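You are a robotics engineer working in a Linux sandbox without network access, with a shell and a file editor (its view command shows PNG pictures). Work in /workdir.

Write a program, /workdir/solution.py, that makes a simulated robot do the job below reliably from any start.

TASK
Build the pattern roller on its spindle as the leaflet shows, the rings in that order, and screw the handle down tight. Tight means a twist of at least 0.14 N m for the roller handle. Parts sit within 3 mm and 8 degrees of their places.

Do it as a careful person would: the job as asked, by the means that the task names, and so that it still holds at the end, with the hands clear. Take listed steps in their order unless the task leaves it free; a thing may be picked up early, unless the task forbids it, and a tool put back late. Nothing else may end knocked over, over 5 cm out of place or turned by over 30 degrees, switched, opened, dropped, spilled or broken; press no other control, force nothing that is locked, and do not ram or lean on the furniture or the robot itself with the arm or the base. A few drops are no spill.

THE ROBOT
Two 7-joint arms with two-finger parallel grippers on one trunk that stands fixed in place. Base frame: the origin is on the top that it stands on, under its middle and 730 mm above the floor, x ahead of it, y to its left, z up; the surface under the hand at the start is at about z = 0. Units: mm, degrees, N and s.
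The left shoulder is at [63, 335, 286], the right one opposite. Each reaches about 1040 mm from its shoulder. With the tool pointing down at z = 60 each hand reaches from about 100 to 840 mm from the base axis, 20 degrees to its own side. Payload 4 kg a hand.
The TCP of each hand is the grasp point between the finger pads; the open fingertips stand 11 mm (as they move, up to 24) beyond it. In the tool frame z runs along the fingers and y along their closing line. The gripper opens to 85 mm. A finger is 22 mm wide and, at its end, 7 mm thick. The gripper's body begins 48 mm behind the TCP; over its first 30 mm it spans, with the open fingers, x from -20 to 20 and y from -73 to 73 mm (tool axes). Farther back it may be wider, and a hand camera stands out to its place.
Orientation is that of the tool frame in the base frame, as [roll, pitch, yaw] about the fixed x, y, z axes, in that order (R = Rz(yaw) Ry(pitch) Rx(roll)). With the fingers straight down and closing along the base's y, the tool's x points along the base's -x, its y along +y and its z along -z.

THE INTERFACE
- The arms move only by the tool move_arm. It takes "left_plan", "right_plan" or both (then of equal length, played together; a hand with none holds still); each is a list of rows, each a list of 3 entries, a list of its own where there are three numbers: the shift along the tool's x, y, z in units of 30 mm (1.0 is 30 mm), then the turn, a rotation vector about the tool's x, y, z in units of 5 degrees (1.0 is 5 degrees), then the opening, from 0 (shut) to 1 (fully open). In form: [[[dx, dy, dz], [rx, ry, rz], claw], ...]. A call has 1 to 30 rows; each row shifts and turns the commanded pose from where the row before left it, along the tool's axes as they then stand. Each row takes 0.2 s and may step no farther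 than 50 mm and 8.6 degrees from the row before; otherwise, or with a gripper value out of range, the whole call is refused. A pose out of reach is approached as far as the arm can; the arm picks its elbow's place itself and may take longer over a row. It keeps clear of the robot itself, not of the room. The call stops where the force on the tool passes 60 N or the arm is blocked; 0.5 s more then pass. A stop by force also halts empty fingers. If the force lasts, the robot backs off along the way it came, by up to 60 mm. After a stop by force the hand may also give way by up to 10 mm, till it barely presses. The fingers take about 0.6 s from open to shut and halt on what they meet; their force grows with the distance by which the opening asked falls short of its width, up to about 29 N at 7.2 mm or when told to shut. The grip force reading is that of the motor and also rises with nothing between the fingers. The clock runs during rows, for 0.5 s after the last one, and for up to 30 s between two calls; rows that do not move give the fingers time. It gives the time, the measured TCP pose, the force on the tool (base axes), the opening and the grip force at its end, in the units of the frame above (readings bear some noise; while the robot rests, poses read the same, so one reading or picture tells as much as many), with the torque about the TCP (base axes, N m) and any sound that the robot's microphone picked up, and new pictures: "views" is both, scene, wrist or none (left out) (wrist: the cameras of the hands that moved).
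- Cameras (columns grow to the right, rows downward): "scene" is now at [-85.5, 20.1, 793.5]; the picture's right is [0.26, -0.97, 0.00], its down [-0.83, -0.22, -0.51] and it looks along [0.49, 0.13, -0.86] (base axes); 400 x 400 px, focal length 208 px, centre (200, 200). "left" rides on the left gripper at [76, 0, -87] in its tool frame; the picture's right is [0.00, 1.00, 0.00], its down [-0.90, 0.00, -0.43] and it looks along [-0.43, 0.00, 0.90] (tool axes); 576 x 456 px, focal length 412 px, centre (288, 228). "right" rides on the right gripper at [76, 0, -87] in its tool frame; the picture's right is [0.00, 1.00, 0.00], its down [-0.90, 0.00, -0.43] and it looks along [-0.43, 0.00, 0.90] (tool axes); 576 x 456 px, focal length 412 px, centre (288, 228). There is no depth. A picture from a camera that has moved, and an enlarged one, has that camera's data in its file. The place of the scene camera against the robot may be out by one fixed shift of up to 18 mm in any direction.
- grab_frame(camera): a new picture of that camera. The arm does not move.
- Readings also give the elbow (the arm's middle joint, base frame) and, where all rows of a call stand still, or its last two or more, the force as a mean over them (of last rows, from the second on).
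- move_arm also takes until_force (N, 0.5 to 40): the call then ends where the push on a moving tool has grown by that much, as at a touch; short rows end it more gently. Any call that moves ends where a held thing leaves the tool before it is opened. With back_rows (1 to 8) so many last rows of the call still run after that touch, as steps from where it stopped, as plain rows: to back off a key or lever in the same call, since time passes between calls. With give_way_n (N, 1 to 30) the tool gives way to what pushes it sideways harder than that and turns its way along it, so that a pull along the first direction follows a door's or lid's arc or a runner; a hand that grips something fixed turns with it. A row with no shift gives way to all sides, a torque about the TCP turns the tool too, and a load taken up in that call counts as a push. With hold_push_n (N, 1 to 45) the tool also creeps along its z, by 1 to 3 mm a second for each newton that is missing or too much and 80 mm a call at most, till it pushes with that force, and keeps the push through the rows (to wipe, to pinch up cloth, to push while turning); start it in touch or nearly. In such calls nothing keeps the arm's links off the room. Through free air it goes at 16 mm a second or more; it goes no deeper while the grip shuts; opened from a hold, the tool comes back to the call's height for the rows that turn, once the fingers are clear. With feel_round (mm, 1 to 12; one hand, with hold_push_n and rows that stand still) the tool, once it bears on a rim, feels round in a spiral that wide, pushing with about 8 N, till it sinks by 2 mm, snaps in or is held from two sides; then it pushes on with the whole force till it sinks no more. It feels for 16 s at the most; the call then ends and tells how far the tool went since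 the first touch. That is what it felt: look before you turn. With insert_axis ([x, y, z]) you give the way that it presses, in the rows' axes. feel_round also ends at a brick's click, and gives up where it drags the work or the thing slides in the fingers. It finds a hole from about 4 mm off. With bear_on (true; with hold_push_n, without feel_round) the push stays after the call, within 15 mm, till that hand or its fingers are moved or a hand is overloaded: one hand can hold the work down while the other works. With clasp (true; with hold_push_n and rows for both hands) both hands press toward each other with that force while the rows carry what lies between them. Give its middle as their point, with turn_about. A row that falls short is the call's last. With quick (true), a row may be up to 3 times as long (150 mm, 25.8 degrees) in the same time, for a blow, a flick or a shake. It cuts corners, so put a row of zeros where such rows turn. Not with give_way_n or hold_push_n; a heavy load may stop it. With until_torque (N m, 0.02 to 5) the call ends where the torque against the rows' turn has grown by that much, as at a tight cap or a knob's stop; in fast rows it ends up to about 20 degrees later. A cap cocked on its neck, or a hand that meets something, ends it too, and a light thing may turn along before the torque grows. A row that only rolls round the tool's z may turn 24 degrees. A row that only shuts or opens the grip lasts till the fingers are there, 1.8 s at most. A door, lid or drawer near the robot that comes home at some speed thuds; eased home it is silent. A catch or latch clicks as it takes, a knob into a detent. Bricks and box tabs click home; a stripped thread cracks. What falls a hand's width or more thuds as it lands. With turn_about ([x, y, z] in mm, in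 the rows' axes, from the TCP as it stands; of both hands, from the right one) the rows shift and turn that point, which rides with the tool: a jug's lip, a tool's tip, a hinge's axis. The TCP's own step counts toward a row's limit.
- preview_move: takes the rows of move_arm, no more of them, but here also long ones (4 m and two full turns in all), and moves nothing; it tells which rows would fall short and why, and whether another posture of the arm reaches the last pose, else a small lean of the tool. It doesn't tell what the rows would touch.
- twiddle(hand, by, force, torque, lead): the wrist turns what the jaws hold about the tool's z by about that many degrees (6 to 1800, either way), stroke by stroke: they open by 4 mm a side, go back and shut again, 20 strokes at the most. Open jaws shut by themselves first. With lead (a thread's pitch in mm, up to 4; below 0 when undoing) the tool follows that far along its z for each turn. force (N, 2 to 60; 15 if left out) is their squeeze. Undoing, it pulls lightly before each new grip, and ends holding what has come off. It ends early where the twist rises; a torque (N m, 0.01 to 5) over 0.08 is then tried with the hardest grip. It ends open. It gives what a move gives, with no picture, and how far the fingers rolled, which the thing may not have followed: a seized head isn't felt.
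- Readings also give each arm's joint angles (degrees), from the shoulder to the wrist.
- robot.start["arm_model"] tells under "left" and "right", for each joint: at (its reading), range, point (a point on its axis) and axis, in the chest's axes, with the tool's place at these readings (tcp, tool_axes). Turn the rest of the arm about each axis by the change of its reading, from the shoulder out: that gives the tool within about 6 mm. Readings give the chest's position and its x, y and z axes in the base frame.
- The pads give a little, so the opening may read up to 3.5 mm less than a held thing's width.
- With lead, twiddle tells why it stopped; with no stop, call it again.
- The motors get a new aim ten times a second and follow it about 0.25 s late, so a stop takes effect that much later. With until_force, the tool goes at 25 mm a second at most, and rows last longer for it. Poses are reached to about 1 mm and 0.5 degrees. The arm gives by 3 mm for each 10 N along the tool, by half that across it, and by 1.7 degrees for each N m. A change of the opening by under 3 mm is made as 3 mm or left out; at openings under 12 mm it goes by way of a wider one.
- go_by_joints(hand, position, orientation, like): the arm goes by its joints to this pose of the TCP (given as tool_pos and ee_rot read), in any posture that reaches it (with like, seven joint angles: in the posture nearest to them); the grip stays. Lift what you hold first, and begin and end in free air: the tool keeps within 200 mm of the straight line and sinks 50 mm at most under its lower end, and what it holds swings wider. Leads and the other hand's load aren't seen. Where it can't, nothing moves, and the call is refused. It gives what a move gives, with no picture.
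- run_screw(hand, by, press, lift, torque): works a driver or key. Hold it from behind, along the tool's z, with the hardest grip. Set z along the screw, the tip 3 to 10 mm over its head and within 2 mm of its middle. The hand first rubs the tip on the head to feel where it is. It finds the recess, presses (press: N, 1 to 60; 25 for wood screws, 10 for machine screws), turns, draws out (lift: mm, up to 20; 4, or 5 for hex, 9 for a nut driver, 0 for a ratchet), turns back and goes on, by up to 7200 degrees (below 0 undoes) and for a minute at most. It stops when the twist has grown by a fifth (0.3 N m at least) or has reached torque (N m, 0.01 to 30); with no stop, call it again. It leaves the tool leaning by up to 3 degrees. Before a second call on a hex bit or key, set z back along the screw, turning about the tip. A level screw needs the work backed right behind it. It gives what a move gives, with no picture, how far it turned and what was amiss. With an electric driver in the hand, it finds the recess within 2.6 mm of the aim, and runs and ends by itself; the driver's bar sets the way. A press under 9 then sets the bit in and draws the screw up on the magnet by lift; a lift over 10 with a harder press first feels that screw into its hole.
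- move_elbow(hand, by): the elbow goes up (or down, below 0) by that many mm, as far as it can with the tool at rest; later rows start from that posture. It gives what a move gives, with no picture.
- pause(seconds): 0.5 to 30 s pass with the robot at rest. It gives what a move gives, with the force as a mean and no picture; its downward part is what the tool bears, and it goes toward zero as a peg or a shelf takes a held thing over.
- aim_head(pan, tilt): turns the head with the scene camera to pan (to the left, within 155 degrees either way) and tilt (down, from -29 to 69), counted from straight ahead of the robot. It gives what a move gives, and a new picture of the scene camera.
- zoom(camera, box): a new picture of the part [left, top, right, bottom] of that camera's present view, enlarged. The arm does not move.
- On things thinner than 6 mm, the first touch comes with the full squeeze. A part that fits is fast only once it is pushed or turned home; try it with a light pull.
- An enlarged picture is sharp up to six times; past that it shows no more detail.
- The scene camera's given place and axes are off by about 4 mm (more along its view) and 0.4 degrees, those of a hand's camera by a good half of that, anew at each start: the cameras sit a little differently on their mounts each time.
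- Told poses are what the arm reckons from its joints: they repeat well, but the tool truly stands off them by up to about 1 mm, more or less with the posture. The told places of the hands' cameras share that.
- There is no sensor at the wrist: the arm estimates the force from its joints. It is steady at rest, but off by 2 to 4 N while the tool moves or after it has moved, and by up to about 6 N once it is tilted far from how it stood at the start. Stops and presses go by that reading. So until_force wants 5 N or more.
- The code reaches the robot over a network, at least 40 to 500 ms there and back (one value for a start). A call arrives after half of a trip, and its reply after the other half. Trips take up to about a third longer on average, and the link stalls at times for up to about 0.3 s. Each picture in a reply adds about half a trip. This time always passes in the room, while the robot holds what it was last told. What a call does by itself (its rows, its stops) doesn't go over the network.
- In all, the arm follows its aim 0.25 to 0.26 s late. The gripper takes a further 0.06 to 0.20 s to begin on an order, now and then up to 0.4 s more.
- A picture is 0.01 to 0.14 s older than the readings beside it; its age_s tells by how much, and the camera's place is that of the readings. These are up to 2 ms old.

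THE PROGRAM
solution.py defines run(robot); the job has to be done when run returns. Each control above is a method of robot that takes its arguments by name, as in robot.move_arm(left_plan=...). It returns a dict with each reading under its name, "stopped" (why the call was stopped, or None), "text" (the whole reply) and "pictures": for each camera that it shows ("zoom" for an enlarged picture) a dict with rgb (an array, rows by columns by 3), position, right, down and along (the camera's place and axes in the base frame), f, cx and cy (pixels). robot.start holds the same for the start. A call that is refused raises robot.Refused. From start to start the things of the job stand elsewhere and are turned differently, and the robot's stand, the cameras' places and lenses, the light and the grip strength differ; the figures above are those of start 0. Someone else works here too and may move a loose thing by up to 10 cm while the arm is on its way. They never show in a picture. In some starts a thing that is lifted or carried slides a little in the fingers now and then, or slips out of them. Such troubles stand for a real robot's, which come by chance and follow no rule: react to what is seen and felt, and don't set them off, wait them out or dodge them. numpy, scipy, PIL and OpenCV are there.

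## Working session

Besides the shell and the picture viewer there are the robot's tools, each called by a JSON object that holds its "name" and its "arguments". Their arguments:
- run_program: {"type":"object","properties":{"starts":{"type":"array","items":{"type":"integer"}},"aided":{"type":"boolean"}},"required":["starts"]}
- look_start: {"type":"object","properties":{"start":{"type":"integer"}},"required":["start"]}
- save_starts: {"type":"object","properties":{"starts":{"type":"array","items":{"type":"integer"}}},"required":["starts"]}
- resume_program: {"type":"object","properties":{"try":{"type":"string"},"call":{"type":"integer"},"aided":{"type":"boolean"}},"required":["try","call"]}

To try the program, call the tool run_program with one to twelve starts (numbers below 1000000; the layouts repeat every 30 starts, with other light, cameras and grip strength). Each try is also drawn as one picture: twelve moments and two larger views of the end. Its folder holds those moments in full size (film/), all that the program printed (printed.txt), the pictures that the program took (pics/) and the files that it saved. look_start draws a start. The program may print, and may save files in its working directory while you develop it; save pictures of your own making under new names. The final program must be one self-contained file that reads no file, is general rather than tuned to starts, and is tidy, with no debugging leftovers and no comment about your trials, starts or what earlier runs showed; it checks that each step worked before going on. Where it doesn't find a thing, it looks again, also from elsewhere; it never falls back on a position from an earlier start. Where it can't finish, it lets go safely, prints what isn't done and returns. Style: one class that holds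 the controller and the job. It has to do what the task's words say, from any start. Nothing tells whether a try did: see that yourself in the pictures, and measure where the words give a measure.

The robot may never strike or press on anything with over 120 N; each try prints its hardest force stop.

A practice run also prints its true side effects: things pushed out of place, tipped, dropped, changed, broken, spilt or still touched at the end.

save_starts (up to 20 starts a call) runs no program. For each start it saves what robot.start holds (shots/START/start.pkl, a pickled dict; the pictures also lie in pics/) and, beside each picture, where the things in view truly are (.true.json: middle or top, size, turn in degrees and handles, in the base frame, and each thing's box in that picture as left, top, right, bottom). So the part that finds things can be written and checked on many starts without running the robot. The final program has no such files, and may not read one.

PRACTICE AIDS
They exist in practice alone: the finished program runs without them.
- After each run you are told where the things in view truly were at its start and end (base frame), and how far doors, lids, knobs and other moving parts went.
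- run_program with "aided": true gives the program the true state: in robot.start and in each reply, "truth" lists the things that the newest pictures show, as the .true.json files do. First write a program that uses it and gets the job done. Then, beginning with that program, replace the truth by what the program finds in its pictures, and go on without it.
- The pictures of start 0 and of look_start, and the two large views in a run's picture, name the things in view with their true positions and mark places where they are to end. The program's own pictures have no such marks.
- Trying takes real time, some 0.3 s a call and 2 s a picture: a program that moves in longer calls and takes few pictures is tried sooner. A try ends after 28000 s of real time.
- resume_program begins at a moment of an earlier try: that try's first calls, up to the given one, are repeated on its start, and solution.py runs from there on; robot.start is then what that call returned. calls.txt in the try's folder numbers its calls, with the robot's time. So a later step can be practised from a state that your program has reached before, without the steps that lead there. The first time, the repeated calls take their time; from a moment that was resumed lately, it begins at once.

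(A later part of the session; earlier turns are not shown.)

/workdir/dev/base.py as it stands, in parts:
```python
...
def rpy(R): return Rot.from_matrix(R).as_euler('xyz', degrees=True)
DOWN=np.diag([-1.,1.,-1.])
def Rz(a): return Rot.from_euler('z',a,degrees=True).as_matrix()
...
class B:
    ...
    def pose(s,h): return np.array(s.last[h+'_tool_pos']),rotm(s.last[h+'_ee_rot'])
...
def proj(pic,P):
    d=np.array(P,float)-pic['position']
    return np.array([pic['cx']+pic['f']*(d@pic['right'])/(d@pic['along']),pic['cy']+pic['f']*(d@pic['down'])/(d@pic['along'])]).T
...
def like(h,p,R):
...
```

```bash
cd /workdir && cat dev/e4.py && cat dev/e5.py && cat dev/e7.py && ls runs/007_start4 runs/010_start4 runs/004_start0 | head -150
```

```text
def run(robot):
    b=B(robot)
    T=robot.start['truth']
    sp=np.array([t for t in T if t['name']=='roller spindle'][0]['centre'])*[1,1,0]
    park={'left':[300,430,400],'right':[300,-400,400]}
    sg={'left':1,'right':-1}
    for h in park: b.go(h,park[h],Rz(90*sg[h])@DOWN)
    seat=90; cur=None
    for i,name in enumerate(['blue guide ring','leaf pattern ring','daisy pattern ring','wave pattern ring','leaf pattern ring','daisy pattern ring','wave pattern ring','blue guide ring','brass collar']):
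        t=[t for t in T if t['name']==name][0]; T.remove(t)
        c=np.array(t['centre']); D,_,H=t['size']
        h='left' if c[1]>sp[1]+30 else 'right'
        if cur and cur!=h: b.go(cur,park[cur],Rz(90*sg[cur])@DOWN)
        cur=h
        out=np.degrees(np.arctan2(c[1]-sp[1],c[0]-sp[0]))
        opts=[a for a in t['yaw']+90*np.arange(-6,7) if 10<a*sg[h]<260]
        psi=min(opts,key=lambda a: abs((a+180-out+180)%360-180))
        R=Rz(psi)@DOWN
        print('==',name,h,c,psi)
        def swing(p,psi):
            p0,R0=b.cmd[h]; a=yawof(R0); a=(a*sg[h]+30)%360-30; a*=sg[h]
            if abs(psi-a)>170: b.go(h,(p0+p)/2,Rz((a+psi)/2)@DOWN)
            b.go(h,p,Rz(psi)@DOWN)
        b.grip[h]=(D+16)/85
        swing(np.array([c[0],c[1],290]),psi)
        b.go(h,[c[0],c[1],c[2]+80]); b.pr(h,'above'); b.snap(h,f'r{i}_above')
        z=t['foot_top_z'][0]+1.5+tips(D)
        b.go(h,[c[0],c[1],z],step=15); b.pr(h,'down')
        b.go(h,grip=0); b.pr(h,'shut')
        b.go(h,[c[0],c[1],310]); b.pr(h,'up')
        psi2=90*round(psi/90)
        off=z-t['foot_top_z'][0]
        b.go(h,sp+[0,0,225+50+off],Rz(psi2)@DOWN,hold=1); b.pr(h,'hover'); b.snap(h,f'r{i}_hover')
        b.go(h,sp+[0,0,228+off],hold=1); b.pr(h,'near'); b.snap(h,f'r{i}_near')
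        zz=max(seat+off+.5,225-44)
        b.go(h,sp+[0,0,zz],step=5,until_force=8); b.pr(h,'in (goal %.1f)'%zz); b.snap(h,f'r{i}_in')
        b.go(h,grip=(D+10)/85,hold=3); b.pr(h,'open')
        b.go(h,sp+[0,0,300]); b.pr(h,'out'); p=b.snap(h,f'r{i}_out')
        print([(q['name'],q['centre'],q['yaw'],q['tilt'],q['foot_top_z']) for q in p['truth'] if np.hypot(*(q['centre']-sp)[:2])<20])
        seat+=H
def run(robot):
    b=B(robot)
    sp=np.array([343,25,0.]); c=np.array([466,-41,24.])
    b.jgo('left',[330,300,380],Rz(270)@DOWN)
    h='right'
    b.jgo(h,[380,-300,400],Rz(-45)@DOWN)
    b.jgo(h,c+[0,0,290],Rz(-45)@DOWN); b.go(h,grip=40/85);b.pr(h,'zero'); b.snap(h,'h_high')
    b.go(h,c+[0,0,90]); b.snap(h,'h_above')
    b.go(h,[466,-41,12+3+tips(24)],step=15);b.pr(h,'down')
    b.go(h,grip=0);b.pr(h,'shut')
    b.go(h,c+[0,0,290]); b.snap(h,'h_held')
    M=np.array([400,0,360.])
    R1=Rx(45)@Rz(-90)@DOWN
    off=tips(24)+3-12
    b.jgo(h,M-R1[:,2]*off,R1);b.pr(h,'present')
    R2=Rx(-45)@Rz(-90)@DOWN
    g='left'
    b.jgo(g,M-R2[:,2]*140,R2);b.go(g,grip=45/85);b.pr(g,'pre'); b.snap(g,'h_pre'); b.snap(h,'h_pre_r')
    R1b=R1@Rz(179)
    b.go(h,M-R1[:,2]*off,R1b);b.pr(h,'flip'); b.snap(g,'h_pre2')
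    pic=b.snap('scene','h_sc')
    b.go(h,M-R1[:,2]*off,R1);b.pr(h,'present')
    b.go(g,M-R2[:,2]*(14+tips(24)),R2,step=15,hold=1);b.pr(g,'at'); b.snap(g,'h_at'); b.snap(h,'h_at_r')
    u=proj(pic,M); b.snap('scene','h_scz',[u[0]-50,u[1]-50,u[0]+50,u[1]+50])
    b.go(g,grip=0);b.pr(g,'shut');b.pr(h,'')
    b.go(h,grip=50/85,hold=2);b.pr(g,'rel')
    b.go(h,M-R1[:,2]*120)
    b.jgo(h,[330,-350,380],Rz(-90)@DOWN)
    L=34+14+tips(24)
    b.jgo(g,sp+[0,0,225+L+50],Rz(180)@DOWN);b.pr(g,'hover'); p=b.snap(g,'h_hover'); print(truth(p,'roller handle'))
    b.go(g,sp+[0,0,225+L+4],hold=1);b.pr(g,'near'); p=b.snap(g,'h_near'); print(truth(p,'roller handle'))
    b.go(g,sp+[0,0,225+L-16],step=2,until_force=6);b.pr(g,'touch'); p=b.snap(g,'h_touch'); print(truth(p,'roller handle'))
    for i in range(2):
        b.last=robot.twiddle(hand=g,by=720,lead=1.25,torque=0.25);b.pr(g,'tw');b.cmd[g]=b.pose(g); p=b.snap(g,'h_tw%d'%i); print(truth(p,'roller handle'))
def run(robot):
    b=B(robot); g='left'
    sp=np.array([343,25,0.])
    def tr(n):
        p=b.snap(g,n); t=truth(p,'roller handle')[0]; return t['yaw'],t['foot_top_z'],[(q['yaw']) for q in truth(p,'blue guide ring')]
    b.go(g,grip=.6,hold=1)
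    b.go(g,sp+[0,0,350])
    first=True
    for k in range(3):
        y=tr('a'); psi=(y[0]-200)%90+200
        if first: b.jgo(g,sp+[0,0,350],Rz(psi)@DOWN); first=False
        else:
            b.go(g,grip=.6,hold=1)
            now=psi0-turned
            b.go(g,None,Rz((now+psi)/2)@DOWN)
        b.go(g,sp+[0,0,273],Rz(psi)@DOWN,hold=1); psi0=psi
        b.go(g,grip=0); t0=b.last['left_wrist_torque'][2]
        turned=270 if k<2 else 50
        b.last=robot.move_arm(left_plan=[[[0,0,1.25*turned/360/30/27],[0,0,turned/27/5],0]]*27); b.cmd[g]=(b.cmd[g][0]-[0,0,1.25*turned/360],Rz(psi-turned)@DOWN)
        print(psi,t0,b.last['left_wrist_torque'][2],b.last['left_joint angles'][6],tr('a'))
    for k in range(45):
        b.last=robot.move_arm(left_plan=[[[0,0,0],[0,0,.6],0]]+[[[0,0,0],[0,0,0],0]]*2)
        l=b.last
        print(l['left_ee_rot'][2],l['left_wrist_torque'][2],l['left_finger_gap'],l['left_force'],l.get('heard',''),tr('b') if k%3==0 else '')
        if 'heard' in b.last or abs(b.last['left_wrist_torque'][2])>1.3: break
    print(tr('c'))
    for k in range(12):
        l=b.last=robot.move_arm(left_plan=[[[0,0,0],[0,0,-.4],0]]+[[[0,0,0],[0,0,0],0]]*2)
        print(l['left_ee_rot'][2],l['left_wrist_torque'][2],l['left_finger_gap'],l.get('heard',''),tr('b') if k%3==0 else '')
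runs/004_start0:
calls.txt
film
film.png
h0.pkl
h0.png
h1.pkl
h1.png
leaf.pkl
leaf.png
leafz0.pkl
leafz0.png
leafz1.pkl
leafz1.png
leafz2.pkl
leafz2.png
leafz3.pkl
leafz3.png
pics
printed.txt
sc.pkl
sc.png
scz.pkl
scz.png
solution.py
sp0.pkl
sp0.png
sp0z.pkl
sp0z.png
sp1.pkl
sp1.png

runs/007_start4:
calls.txt
film
film.png
pics
printed.txt
r0_above.pkl
r0_above.png
r0_hover.pkl
r0_hover.png
r0_in.pkl
r0_in.png
r0_near.pkl
r0_near.png
r0_out.pkl
r0_out.png
r1_above.pkl
r1_above.png
r1_hover.pkl
r1_hover.png
r1_in.pkl
r1_in.png
r1_near.pkl
r1_near.png
r1_out.pkl
r1_out.png
r2_above.pkl
r2_above.png
r2_hover.pkl
r2_hover.png
r2_in.pkl
r2_in.png
r2_near.pkl
r2_near.png
r2_out.pkl
r2_out.png
r3_above.pkl
r3_above.png
r3_hover.pkl
r3_hover.png
r3_in.pkl
r3_in.png
r3_near.pkl
r3_near.png
r3_out.pkl
r3_out.png
r4_above.pkl
r4_above.png
r4_hover.pkl
r4_hover.png
r4_in.pkl
r4_in.png
r4_near.pkl
r4_near.png
r4_out.pkl
r4_out.png
r5_above.pkl
r5_above.png
r5_hover.pkl
r5_hover.png
r5_in.pkl
r5_in.png
r5_near.pkl
r5_near.png
r5_out.pkl
r5_out.png
r6_above.pkl
r6_above.png
r6_hover.pkl
r6_hover.png
r6_in.pkl
r6_in.png
r6_near.pkl
r6_near.png
r6_out.pkl
r6_out.png
r7_above.pkl
r7_above.png
r7_hover.pkl
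r7_hover.png
r7_in.pkl
r7_in.png
r7_near.pkl
r7_near.png
r7_out.pkl
r7_out.png
r8_above.pkl
r8_above.png
r8_hover.pkl
r8_hover.png
r8_in.pkl
r8_in.png
r8_near.pkl
r8_near.png
r8_out.pkl
r8_out.png
solution.py

runs/010_start4:
calls.txt
film
film.png
h_above.pkl
h_above.png
h_at.pkl
h_at.png
h_at_r.pkl
h_at_r.png
h_held.pkl
h_held.png
h_high.pkl
h_high.png
h_hover.pkl
h_hover.png
h_near.pkl
h_near.png
h_pre.pkl
h_pre.png
```

View /workdir/start0/pics/000_scene.png

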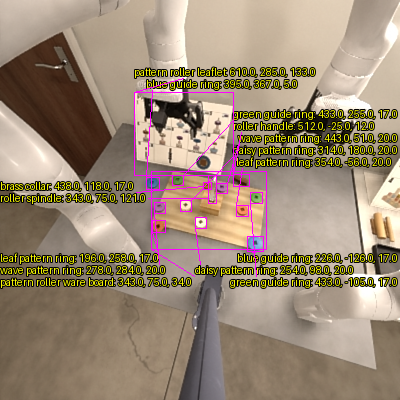

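View /workdir/start0/pics/000_left.png

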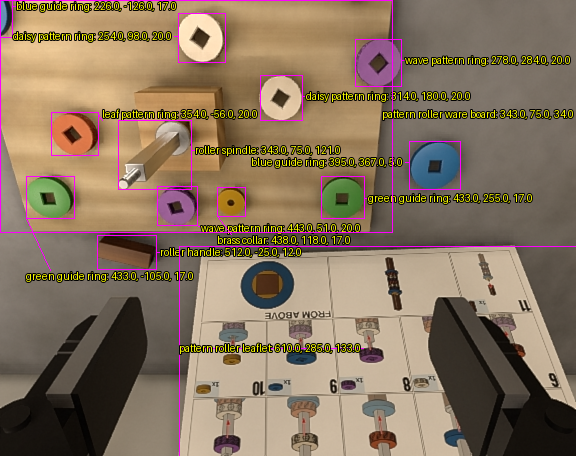

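```bash
cd /workdir && python3 -c "
import cv2,numpy as np
ims=[cv2.imread(f'runs/007_start4/{n}.png') for n in ['r0_above','r0_hover','r2_above','r2_hover','r8_above','r8_hover']]
cv2.imwrite('pics/tmp.png',np.vstack([np.hstack(ims[0:2]),np.hstack(ims[2:4]),np.hstack(ims[4:6])]))
"
```

```text
(no output)
```

View /workdir/pics/tmp.png

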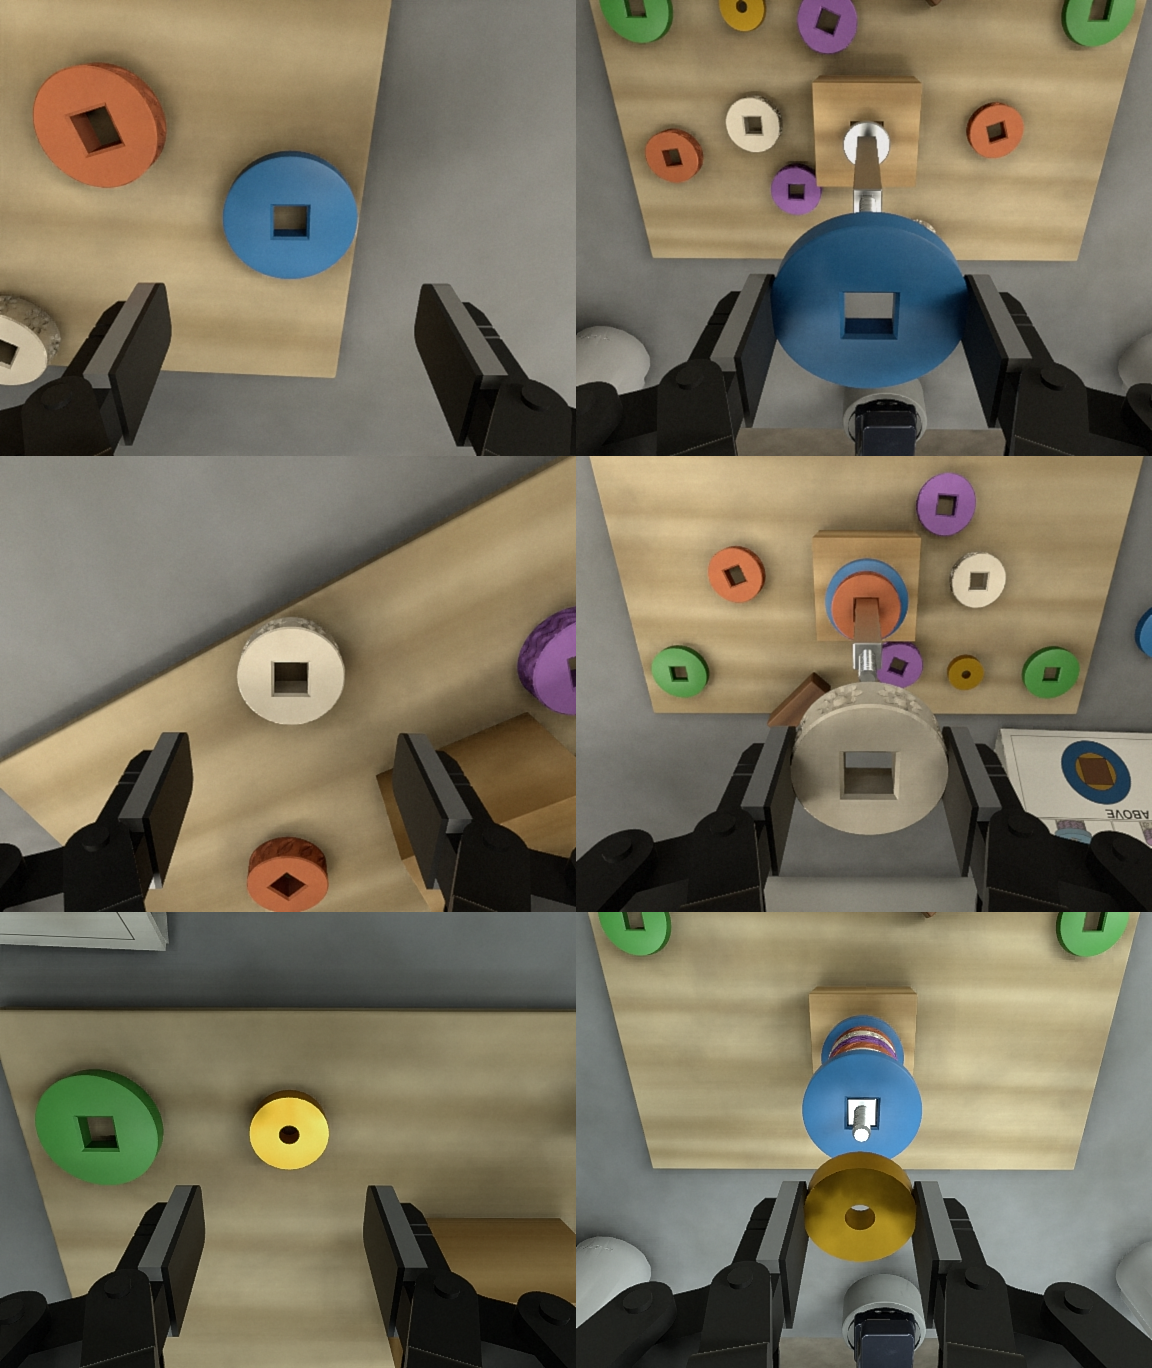

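View /workdir/runs/004_start0/leaf.png

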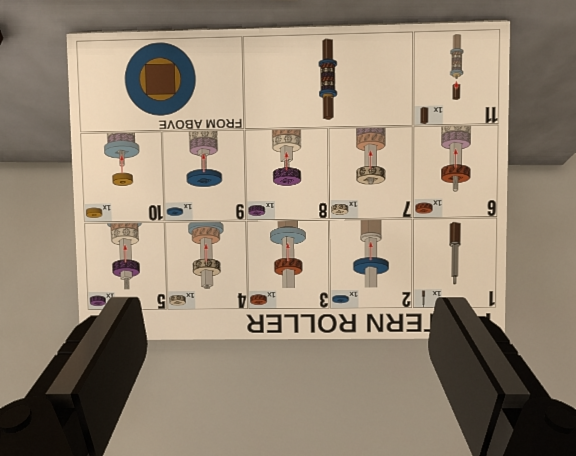

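```bash
cd /workdir && df -h . | tail -1 && ls runs/007_start4/pics | head -5 && cat runs/007_start4/pics/$(ls runs/007_start4/pics | grep json | sed -n 5p) | head -c 900; python3 - <<'E'
import json,numpy as np,glob
for s in range(30):
    T={}
    for c in ('scene','left','right'):
        for t in json.load(open(f'/workdir/shots/{s}/pics/000_{c}.true.json'))['things']:
            T[(t['name'],tuple(t['centre']))]=t
    sp=[t for t in T.values() if t['name']=='roller spindle'][0]
    h=[t for t in T.values() if t['name']=='roller handle']
    lf=[t for t in T.values() if 'leaflet' in t['name']][0]
    print(s,sp['centre'][:2],sp['yaw'],'leaf',lf['centre'][:2],lf['yaw'],'h',[(x['centre'],x['yaw'],x.get('tilt')) for x in h],len(T))
E
```

```text
/dev/vda        252G  1.7G   80G   3% /
000_left.json
000_left.png
000_right.json
000_right.png
000_scene.json
{"position": [419.0, 24.9, 382.6], "right": [0.0024, -1.0, -0.0003], "down": [-0.9025, -0.0023, 0.4308], "along": [-0.4308, -0.0007, -0.9025], "f": 412.5, "cx": 288.0, "cy": 228.0, "age_s": 0.031}0 [343.0, 75.0] -90.0 leaf [610.0, 285.0] -88.0 h [([512.0, -25.0, 12.0], -16.0, 90)] 15
1 [343.0, -25.0] -90.0 leaf [620.0, 220.0] -89.0 h [([456.0, -74.0, 24.0], 7.0, 90)] 15
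2 [343.0, 125.0] -90.0 leaf [619.0, 393.0] -87.0 h [([452.0, 8.0, 24.0], 143.0, 90)] 15
3 [343.0, -75.0] -90.0 leaf [603.0, 133.0] -91.0 h [([371.0, -259.0, 24.0], 168.0, 90)] 16Traceback (most recent call last):
  File "<stdin>", line 9, in <module>
IndexError: list index out of range
```

```bash
cd /workdir && cat > dev/e8.py <<'E'
def run(robot):
    b=B(robot); b.pr=lambda *a:None
    D={}; T={}
    def jgo(h,p,R):
        b.last=robot.go_by_joints(hand=h,position=[float(x) for x in p],orientation=[float(x) for x in rpy(R)],like=like(h,p,R))
    def snap(cam,name,box=None):
        r=robot.grab_frame(camera=cam) if box is None else robot.zoom(camera=cam,box=[float(x) for x in box])
        pic=dict(r['pictures'][cam if box is None else 'zoom'])
        for t in r.get('truth') or []: T[(t['name'],round(t['centre'][0]/4),round(t['centre'][1]/4))]=t
        out=dict(pic); out['rgb']=cv2.imencode('.png',pic['rgb'])[1]; out['cam']=cam
        if cam!='scene': out['tool']=b.pose(cam)
        D[name]=out
        return pic
    def handcam(h):
        p,R=b.pose(h); a=np.radians(25.5)
        return dict(position=p+R@[76,0,-87],right=R[:,1],down=R@[-np.cos(a),0,-np.sin(a)],along=R@[-np.sin(a),0,np.cos(a)],f=412,cx=288,cy=228)
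    def box(pic,P,w,W=576,H=456):
        u=proj(pic,P); hh=w*H/W
        x=np.clip(u[0]-w/2,0,W-w); y=np.clip(u[1]-hh/2,0,H-hh)
        return [x,y,x+w,y+hh]
    sg={'left':1,'right':-1}
    for h in sg: jgo(h,[250,230*sg[h],520],DOWN)
    for h in sg: snap(h,'survey_'+h)
    park=lambda h: jgo(h,[230,480*sg[h],420],Rz(90*sg[h])@DOWN)
    for h in sg: park(h)
    sc=snap('scene','scene')
    parts=list(T.values())
    sp=np.array([t for t in parts if t['name']=='roller spindle'][0]['centre'])*[1,1,0]
    lf=[t for t in parts if 'leaflet' in t['name']][0]
    snap('scene','leaflet',box(sc,lf['centre'],130,400,400))
    for h in sg:
        for k,psi in enumerate((90,180,270)):
            jgo(h,sp+[0,0,300],Rz(psi*sg[h])@DOWN)
            snap(h,f'sp_{h}_{k}',box(handcam(h),sp+[0,0,140],192))
        mine=[t for t in parts if (t['centre'][1]>sp[1])==(h=='left') and (('ring' in t['name'] and 'green' not in t['name'] and (t['tilt']>4 or 'daisy' in t['name'])) or 'collar' in t['name'] or t['name']=='roller handle')]
        for k,t in enumerate(mine):
            c=np.array(t['centre']); out=np.degrees(np.arctan2(c[1]-sp[1],c[0]-sp[0]))
            psi=sg[h]*np.clip(((out+180)*sg[h]+30)%360-30,20,280)
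            jgo(h,[c[0],c[1],310],Rz(psi)@DOWN)
            snap(h,f'part_{h}_{k}',box(handcam(h),c,130)); D[f'part_{h}_{k}']['truth']=t
        park(h)
    D['truth']=list(T.values())
    pickle.dump(D,open('data.pkl','wb'))
E
cat dev/base.py dev/e8.py > solution.py
```

```text
(no output)
```

{"name": "run_program", "arguments": {"starts": [30,37], "aided": true}}

```text
start 30: the program crashed; ended at 14 s after 7 calls; force stops 0; side effects: none; picture: runs/015_start30/film.png
truly, at the start (base frame, mm): blue guide ring middle [226.0, -126.0, 17.0], turned 21.0 degrees; leaf pattern ring middle [196.0, 258.0, 17.0], turned 123.0 degrees; daisy pattern ring middle [254.0, 98.0, 20.0], turned 54.0 degrees; wave pattern ring middle [278.0, 284.0, 20.0], turned 46.0 degrees; leaf pattern ring middle [354.0, -56.0, 20.0], turned 32.0 degrees; daisy pattern ring middle [314.0, 180.0, 20.0], turned -122.0 degrees; wave pattern ring middle [443.0, 51.0, 20.0], turned -166.0 degrees; blue guide ring middle [395.0, 367.0, 5.0], turned -179.0 degrees; brass collar middle [438.0, 118.0, 17.0], turned 30.0 degrees; roller handle middle [512.0, -25.0, 12.0], turned -16.0 degrees; roller spindle middle [343.0, 75.0, 121.0], turned -90.0 degrees; pattern roller leaflet middle [610.0, 285.0, 133.0], turned -88.0 degrees; green guide ring middle [433.0, 255.0, 17.0], turned -90.0 degrees; pattern roller ware board middle [343.0, 75.0, 34.0], turned -90.0 degrees; green guide ring middle [433.0, -105.0, 17.0], turned -90.0 degrees
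truly, at the end (base frame, mm): blue guide ring middle [226.0, -126.0, 17.0], turned 21.0 degrees; leaf pattern ring middle [196.0, 258.0, 17.0], turned 123.0 degrees; daisy pattern ring middle [254.0, 98.0, 20.0], turned 54.0 degrees; wave pattern ring middle [278.0, 284.0, 20.0], turned 46.0 degrees; leaf pattern ring middle [354.0, -56.0, 20.0], turned 32.0 degrees; daisy pattern ring middle [314.0, 180.0, 20.0], turned -122.0 degrees; wave pattern ring middle [443.0, 51.0, 20.0], turned -166.0 degrees; blue guide ring middle [395.0, 367.0, 5.0], turned -179.0 degrees; brass collar middle [438.0, 118.0, 17.0], turned 30.0 degrees; roller handle middle [512.0, -25.0, 12.0], turned -16.0 degrees
Traceback (most recent call last):
  File "solution.py", line 90, in run
    sp=np.array([t for t in parts if t['name']=='roller spindle'][0]['centre'])*[1,1,0]
                ~~~~~~~~~~~~~~~~~~~~~~~~~~~~~~~~~~~~~~~~~~~~~~~~~^^^
IndexError: list index out of range

start 37: the program crashed; ended at 16 s after 7 calls; force stops 0; side effects: none; picture: runs/015_start37/film.png
truly, at the start (base frame, mm): blue guide ring middle [200.0, -145.0, 16.0], turned -128.0 degrees; leaf pattern ring middle [270.0, 109.0, 20.0], turned -94.0 degrees; daisy pattern ring middle [453.0, -68.0, 20.0], turned 152.0 degrees; wave pattern ring middle [215.0, 43.0, 20.0], turned -167.0 degrees; leaf pattern ring middle [325.0, -54.0, 20.0], turned -124.0 degrees; daisy pattern ring middle [454.0, 17.0, 20.0], turned 138.0 degrees; wave pattern ring middle [332.0, -174.0, 20.0], turned 176.0 degrees; blue guide ring middle [413.0, 279.0, 5.0], turned 6.0 degrees; brass collar middle [373.0, 129.0, 17.0], turned 61.0 degrees; roller handle middle [272.0, 23.0, 24.0], turned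 -51.0 degrees; roller spindle middle [343.0, 25.0, 121.0], turned -90.0 degrees; green guide ring middle [433.0, -155.0, 17.0], turned -90.0 degrees; pattern roller leaflet middle [614.0, 238.0, 133.0], turned -90.0 degrees; green guide ring middle [433.0, 205.0, 17.0], turned -90.0 degrees; pattern roller ware board middle [343.0, 25.0, 34.0], turned -90.0 degrees
truly, at the end (base frame, mm): blue guide ring middle [200.0, -145.0, 16.0], turned -128.0 degrees; leaf pattern ring middle [270.0, 109.0, 20.0], turned -94.0 degrees; daisy pattern ring middle [453.0, -68.0, 20.0], turned 152.0 degrees; wave pattern ring middle [215.0, 43.0, 20.0], turned -167.0 degrees; leaf pattern ring middle [325.0, -54.0, 20.0], turned -124.0 degrees; daisy pattern ring middle [454.0, 17.0, 20.0], turned 138.0 degrees; wave pattern ring middle [332.0, -174.0, 20.0], turned 176.0 degrees; blue guide ring middle [413.0, 279.0, 5.0], turned 6.0 degrees; brass collar middle [373.0, 129.0, 17.0], turned 61.0 degrees; roller handle middle [272.0, 23.0, 24.0], turned -51.0 degrees
Traceback (most recent call last):
  File "solution.py", line 90, in run
    sp=np.array([t for t in parts if t['name']=='roller spindle'][0]['centre'])*[1,1,0]
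                ~~~~~~~~~~~~~~~~~~~~~~~~~~~~~~~~~~~~~~~~~~~~~~~~~^^^
IndexError: list index out of range
```

```bash
cd /workdir && python3 -c "
import pickle
for n in ['r0_hover','r8_hover']:
  p=pickle.load(open(f'runs/007_start4/{n}.pkl','rb')); print([t['name'] for t in p['truth']])
"; cat runs/015_start30/calls.txt | cut -c1-200
```

```text
['blue guide ring', 'leaf pattern ring', 'daisy pattern ring', 'wave pattern ring', 'leaf pattern ring', 'daisy pattern ring', 'wave pattern ring', 'blue guide ring', 'brass collar', 'roller handle', 'roller spindle', 'pattern roller ware board', 'green guide ring', 'green guide ring', 'pattern roller leaflet']
['blue guide ring', 'leaf pattern ring', 'daisy pattern ring', 'wave pattern ring', 'leaf pattern ring', 'daisy pattern ring', 'wave pattern ring', 'blue guide ring', 'brass collar', 'roller handle', 'roller spindle', 'pattern roller ware board', 'green guide ring', 'green guide ring']
1 2.4 s go_by_joints
2 4.5 s go_by_joints
3 4.8 s grab_frame
4 5.2 s grab_frame
5 9.2 s go_by_joints
6 13.1 s go_by_joints
7 13.3 s grab_frame
```

```bash
cd /workdir && sed -n 58,92p solution.py; ls runs/015_start30 runs/015_start30/pics; cat runs/015_start30/printed.txt | head
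```

```text
def jgo(s,h,p,R):
    l=like(h,p,R)
    s.last=s.r.go_by_joints(hand=h,position=[float(x) for x in p],orientation=[float(x) for x in rpy(R)],like=l)
    s.cmd[h]=(np.array(p,float),R); s.pr(h,'jgo'); print('    like',np.round(l),s.last[h+'_joint angles'])
B.jgo=jgo
def run(robot):
    b=B(robot); b.pr=lambda *a:None
    D={}; T={}
    def jgo(h,p,R):
        b.last=robot.go_by_joints(hand=h,position=[float(x) for x in p],orientation=[float(x) for x in rpy(R)],like=like(h,p,R))
    def snap(cam,name,box=None):
        r=robot.grab_frame(camera=cam) if box is None else robot.zoom(camera=cam,box=[float(x) for x in box])
        pic=dict(r['pictures'][cam if box is None else 'zoom'])
        for t in r.get('truth') or []: T[(t['name'],round(t['centre'][0]/4),round(t['centre'][1]/4))]=t
        out=dict(pic); out['rgb']=cv2.imencode('.png',pic['rgb'])[1]; out['cam']=cam
        if cam!='scene': out['tool']=b.pose(cam)
        D[name]=out
        return pic
    def handcam(h):
        p,R=b.pose(h); a=np.radians(25.5)
        return dict(position=p+R@[76,0,-87],right=R[:,1],down=R@[-np.cos(a),0,-np.sin(a)],along=R@[-np.sin(a),0,np.cos(a)],f=412,cx=288,cy=228)
    def box(pic,P,w,W=576,H=456):
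        u=proj(pic,P); hh=w*H/W
        x=np.clip(u[0]-w/2,0,W-w); y=np.clip(u[1]-hh/2,0,H-hh)
        return [x,y,x+w,y+hh]
    sg={'left':1,'right':-1}
    for h in sg: jgo(h,[250,230*sg[h],520],DOWN)
    for h in sg: snap(h,'survey_'+h)
    park=lambda h: jgo(h,[230,480*sg[h],420],Rz(90*sg[h])@DOWN)
    for h in sg: park(h)
    sc=snap('scene','scene')
    parts=list(T.values())
    sp=np.array([t for t in parts if t['name']=='roller spindle'][0]['centre'])*[1,1,0]
    lf=[t for t in parts if 'leaflet' in t['name']][0]
    snap('scene','leaflet',box(sc,lf['centre'],130,400,400))
runs/015_start30:
calls.txt
film
film.png
pics
printed.txt
solution.py

runs/015_start30/pics:
000_left.json
000_left.png
000_right.json
000_right.png
000_scene.json
000_scene.png
003_left.json
003_left.png
004_right.json
004_right.png
009_scene.json
009_scene.png
Traceback (most recent call last):
  File "solution.py", line 90, in run
    sp=np.array([t for t in parts if t['name']=='roller spindle'][0]['centre'])*[1,1,0]
                ~~~~~~~~~~~~~~~~~~~~~~~~~~~~~~~~~~~~~~~~~~~~~~~~~^^^
IndexError: list index out of range
```

View /workdir/runs/015_start30/film.png

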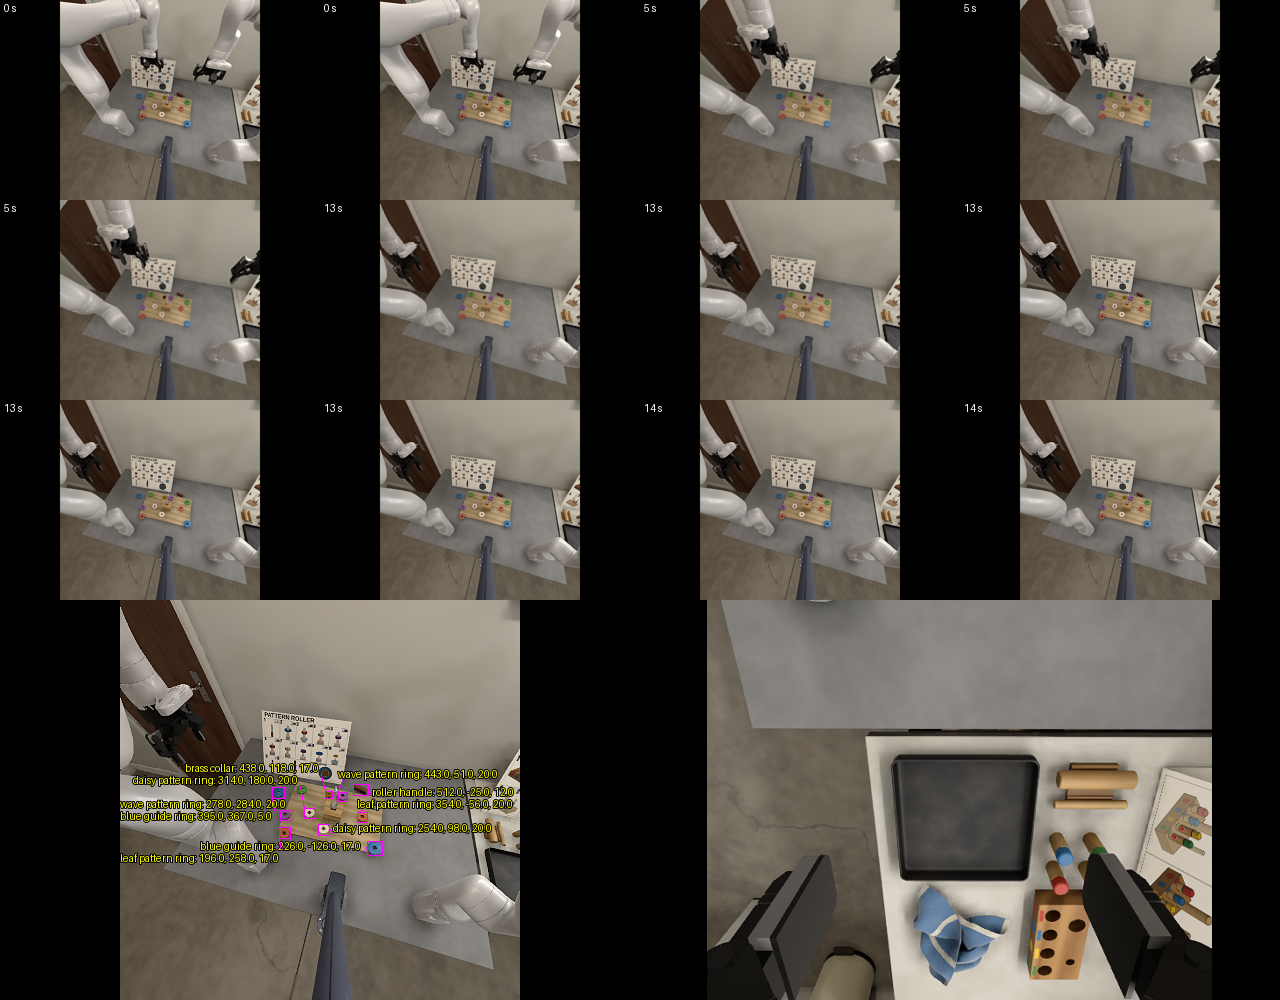

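```bash
cd /workdir && python3 - <<'E'
s=open('dev/e8.py').read()
s=s.replace("    D={}; T={}\n","    D={}; T={(t['name'],round(t['centre'][0]/4),round(t['centre'][1]/4)):t for t in robot.start['truth']}\n")
s=s.replace("    parts=list(T.values())\n","    parts=list(T.values())\n    if not any('spindle' in t['name'] for t in parts): print([t['name'] for t in parts])\n")
open('dev/e8.py','w').write(s)
E
cat dev/base.py dev/e8.py > solution.py
```

```text
(no output)
```

{"name": "run_program", "arguments": {"starts": [30], "aided": true}}

```text
start 30: the program ran to its end; ended at 110 s after 32 calls; force stops 0; side effects: none; picture: runs/016_start30/film.png
truly, at the start (base frame, mm): blue guide ring middle [226.0, -126.0, 17.0], turned 21.0 degrees; leaf pattern ring middle [196.0, 258.0, 17.0], turned 123.0 degrees; daisy pattern ring middle [254.0, 98.0, 20.0], turned 54.0 degrees; wave pattern ring middle [278.0, 284.0, 20.0], turned 46.0 degrees; leaf pattern ring middle [354.0, -56.0, 20.0], turned 32.0 degrees; daisy pattern ring middle [314.0, 180.0, 20.0], turned -122.0 degrees; wave pattern ring middle [443.0, 51.0, 20.0], turned -166.0 degrees; blue guide ring middle [395.0, 367.0, 5.0], turned -179.0 degrees; brass collar middle [438.0, 118.0, 17.0], turned 30.0 degrees; roller handle middle [512.0, -25.0, 12.0], turned -16.0 degrees; roller spindle middle [343.0, 75.0, 121.0], turned -90.0 degrees; pattern roller leaflet middle [610.0, 285.0, 133.0], turned -88.0 degrees; green guide ring middle [433.0, 255.0, 17.0], turned -90.0 degrees; pattern roller ware board middle [343.0, 75.0, 34.0], turned -90.0 degrees; green guide ring middle [433.0, -105.0, 17.0], turned -90.0 degrees
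truly, at the end (base frame, mm): blue guide ring middle [226.0, -126.0, 17.0], turned 21.0 degrees; leaf pattern ring middle [196.0, 258.0, 17.0], turned 123.0 degrees; daisy pattern ring middle [254.0, 98.0, 20.0], turned 54.0 degrees; wave pattern ring middle [278.0, 284.0, 20.0], turned 46.0 degrees; leaf pattern ring middle [354.0, -56.0, 20.0], turned 32.0 degrees; daisy pattern ring middle [314.0, 180.0, 20.0], turned -122.0 degrees; wave pattern ring middle [443.0, 51.0, 20.0], turned -166.0 degrees; blue guide ring middle [395.0, 367.0, 5.0], turned -179.0 degrees; brass collar middle [438.0, 118.0, 17.0], turned 30.0 degrees; roller handle middle [512.0, -25.0, 12.0], turned -16.0 degrees
```

```bash
cd /workdir && cat runs/016_start30/calls.txt | tr '\n' ';' | cut -c1-900; cat > dev/ds.py <<'E'
import pickle,cv2,glob,numpy as np
def load(s):
    f=sorted(glob.glob(f'/workdir/runs/*_start{s}/data.pkl'))[-1]
    D=pickle.load(open(f,'rb'))
    for k,v in D.items():
        if k!='truth': v['rgb']=cv2.imdecode(v['rgb'],1)
    return D
def sheet(ims,cols,w=None,name='/workdir/pics/tmp.png'):
    H,W=ims[0].shape[:2]
    if w: H=int(H*w/W); W=w
    ims=[cv2.resize(i,(W,H),interpolation=cv2.INTER_AREA) for i in ims]
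    while len(ims)%cols: ims.append(np.zeros_like(ims[0]))
    cv2.imwrite(name,np.vstack([np.hstack(ims[i:i+cols]) for i in range(0,len(ims),cols)])[:,:,::-1])
E
cd dev && python3 -c "
from ds import *
D=load(30); print(list(D)); print([t['name'] for t in D['truth']])
sheet([D[k]['rgb'] for k in ['survey_left','survey_right','leaflet','sp_left_0','sp_left_1','sp_left_2','sp_right_0','sp_right_1','part_left_0','part_left_1','part_left_2','part_right_0']],3,480)
"
```

```text
1 2.4 s go_by_joints;2 4.6 s go_by_joints;3 4.8 s grab_frame;4 5.2 s grab_frame;5 9.2 s go_by_joints;6 13.1 s go_by_joints;7 13.3 s grab_frame;8 13.8 s zoom;9 18.9 s go_by_joints;10 19.2 s zoom;11 24.7 s go_by_joints;12 25.0 s zoom;13 30.5 s go_by_joints;14 30.8 s zoom;15 33.2 s go_by_joints;16 33.5 s zoom;17 46.3 s go_by_joints;18 46.6 s zoom;19 59.7 s go_by_joints;20 60.1 s zoom;21 65.0 s go_by_joints;22 65.3 s zoom;23 75.5 s go_by_joints;24 81.3 s go_by_joints;25 81.6 s zoom;26 87.2 s go_by_joints;27 87.4 s zoom;28 93.0 s go_by_joints;29 93.2 s zoom;30 98.3 s go_by_joints;31 98.5 s zoom;32 109.4 s go_by_joints;
['survey_left', 'survey_right', 'scene', 'leaflet', 'sp_left_0', 'sp_left_1', 'sp_left_2', 'part_left_0', 'part_left_1', 'part_left_2', 'part_left_3', 'sp_right_0', 'sp_right_1', 'sp_right_2', 'part_right_0', 'truth']
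['blue guide ring', 'leaf pattern ring', 'daisy pattern ring', 'wave pattern ring', 'leaf pattern ring', 'daisy pattern ring', 'wave pattern ring', 'blue guide ring', 'brass collar', 'roller handle', 'roller spindle', 'pattern roller leaflet', 'green guide ring', 'pattern roller ware board', 'green guide ring']
```

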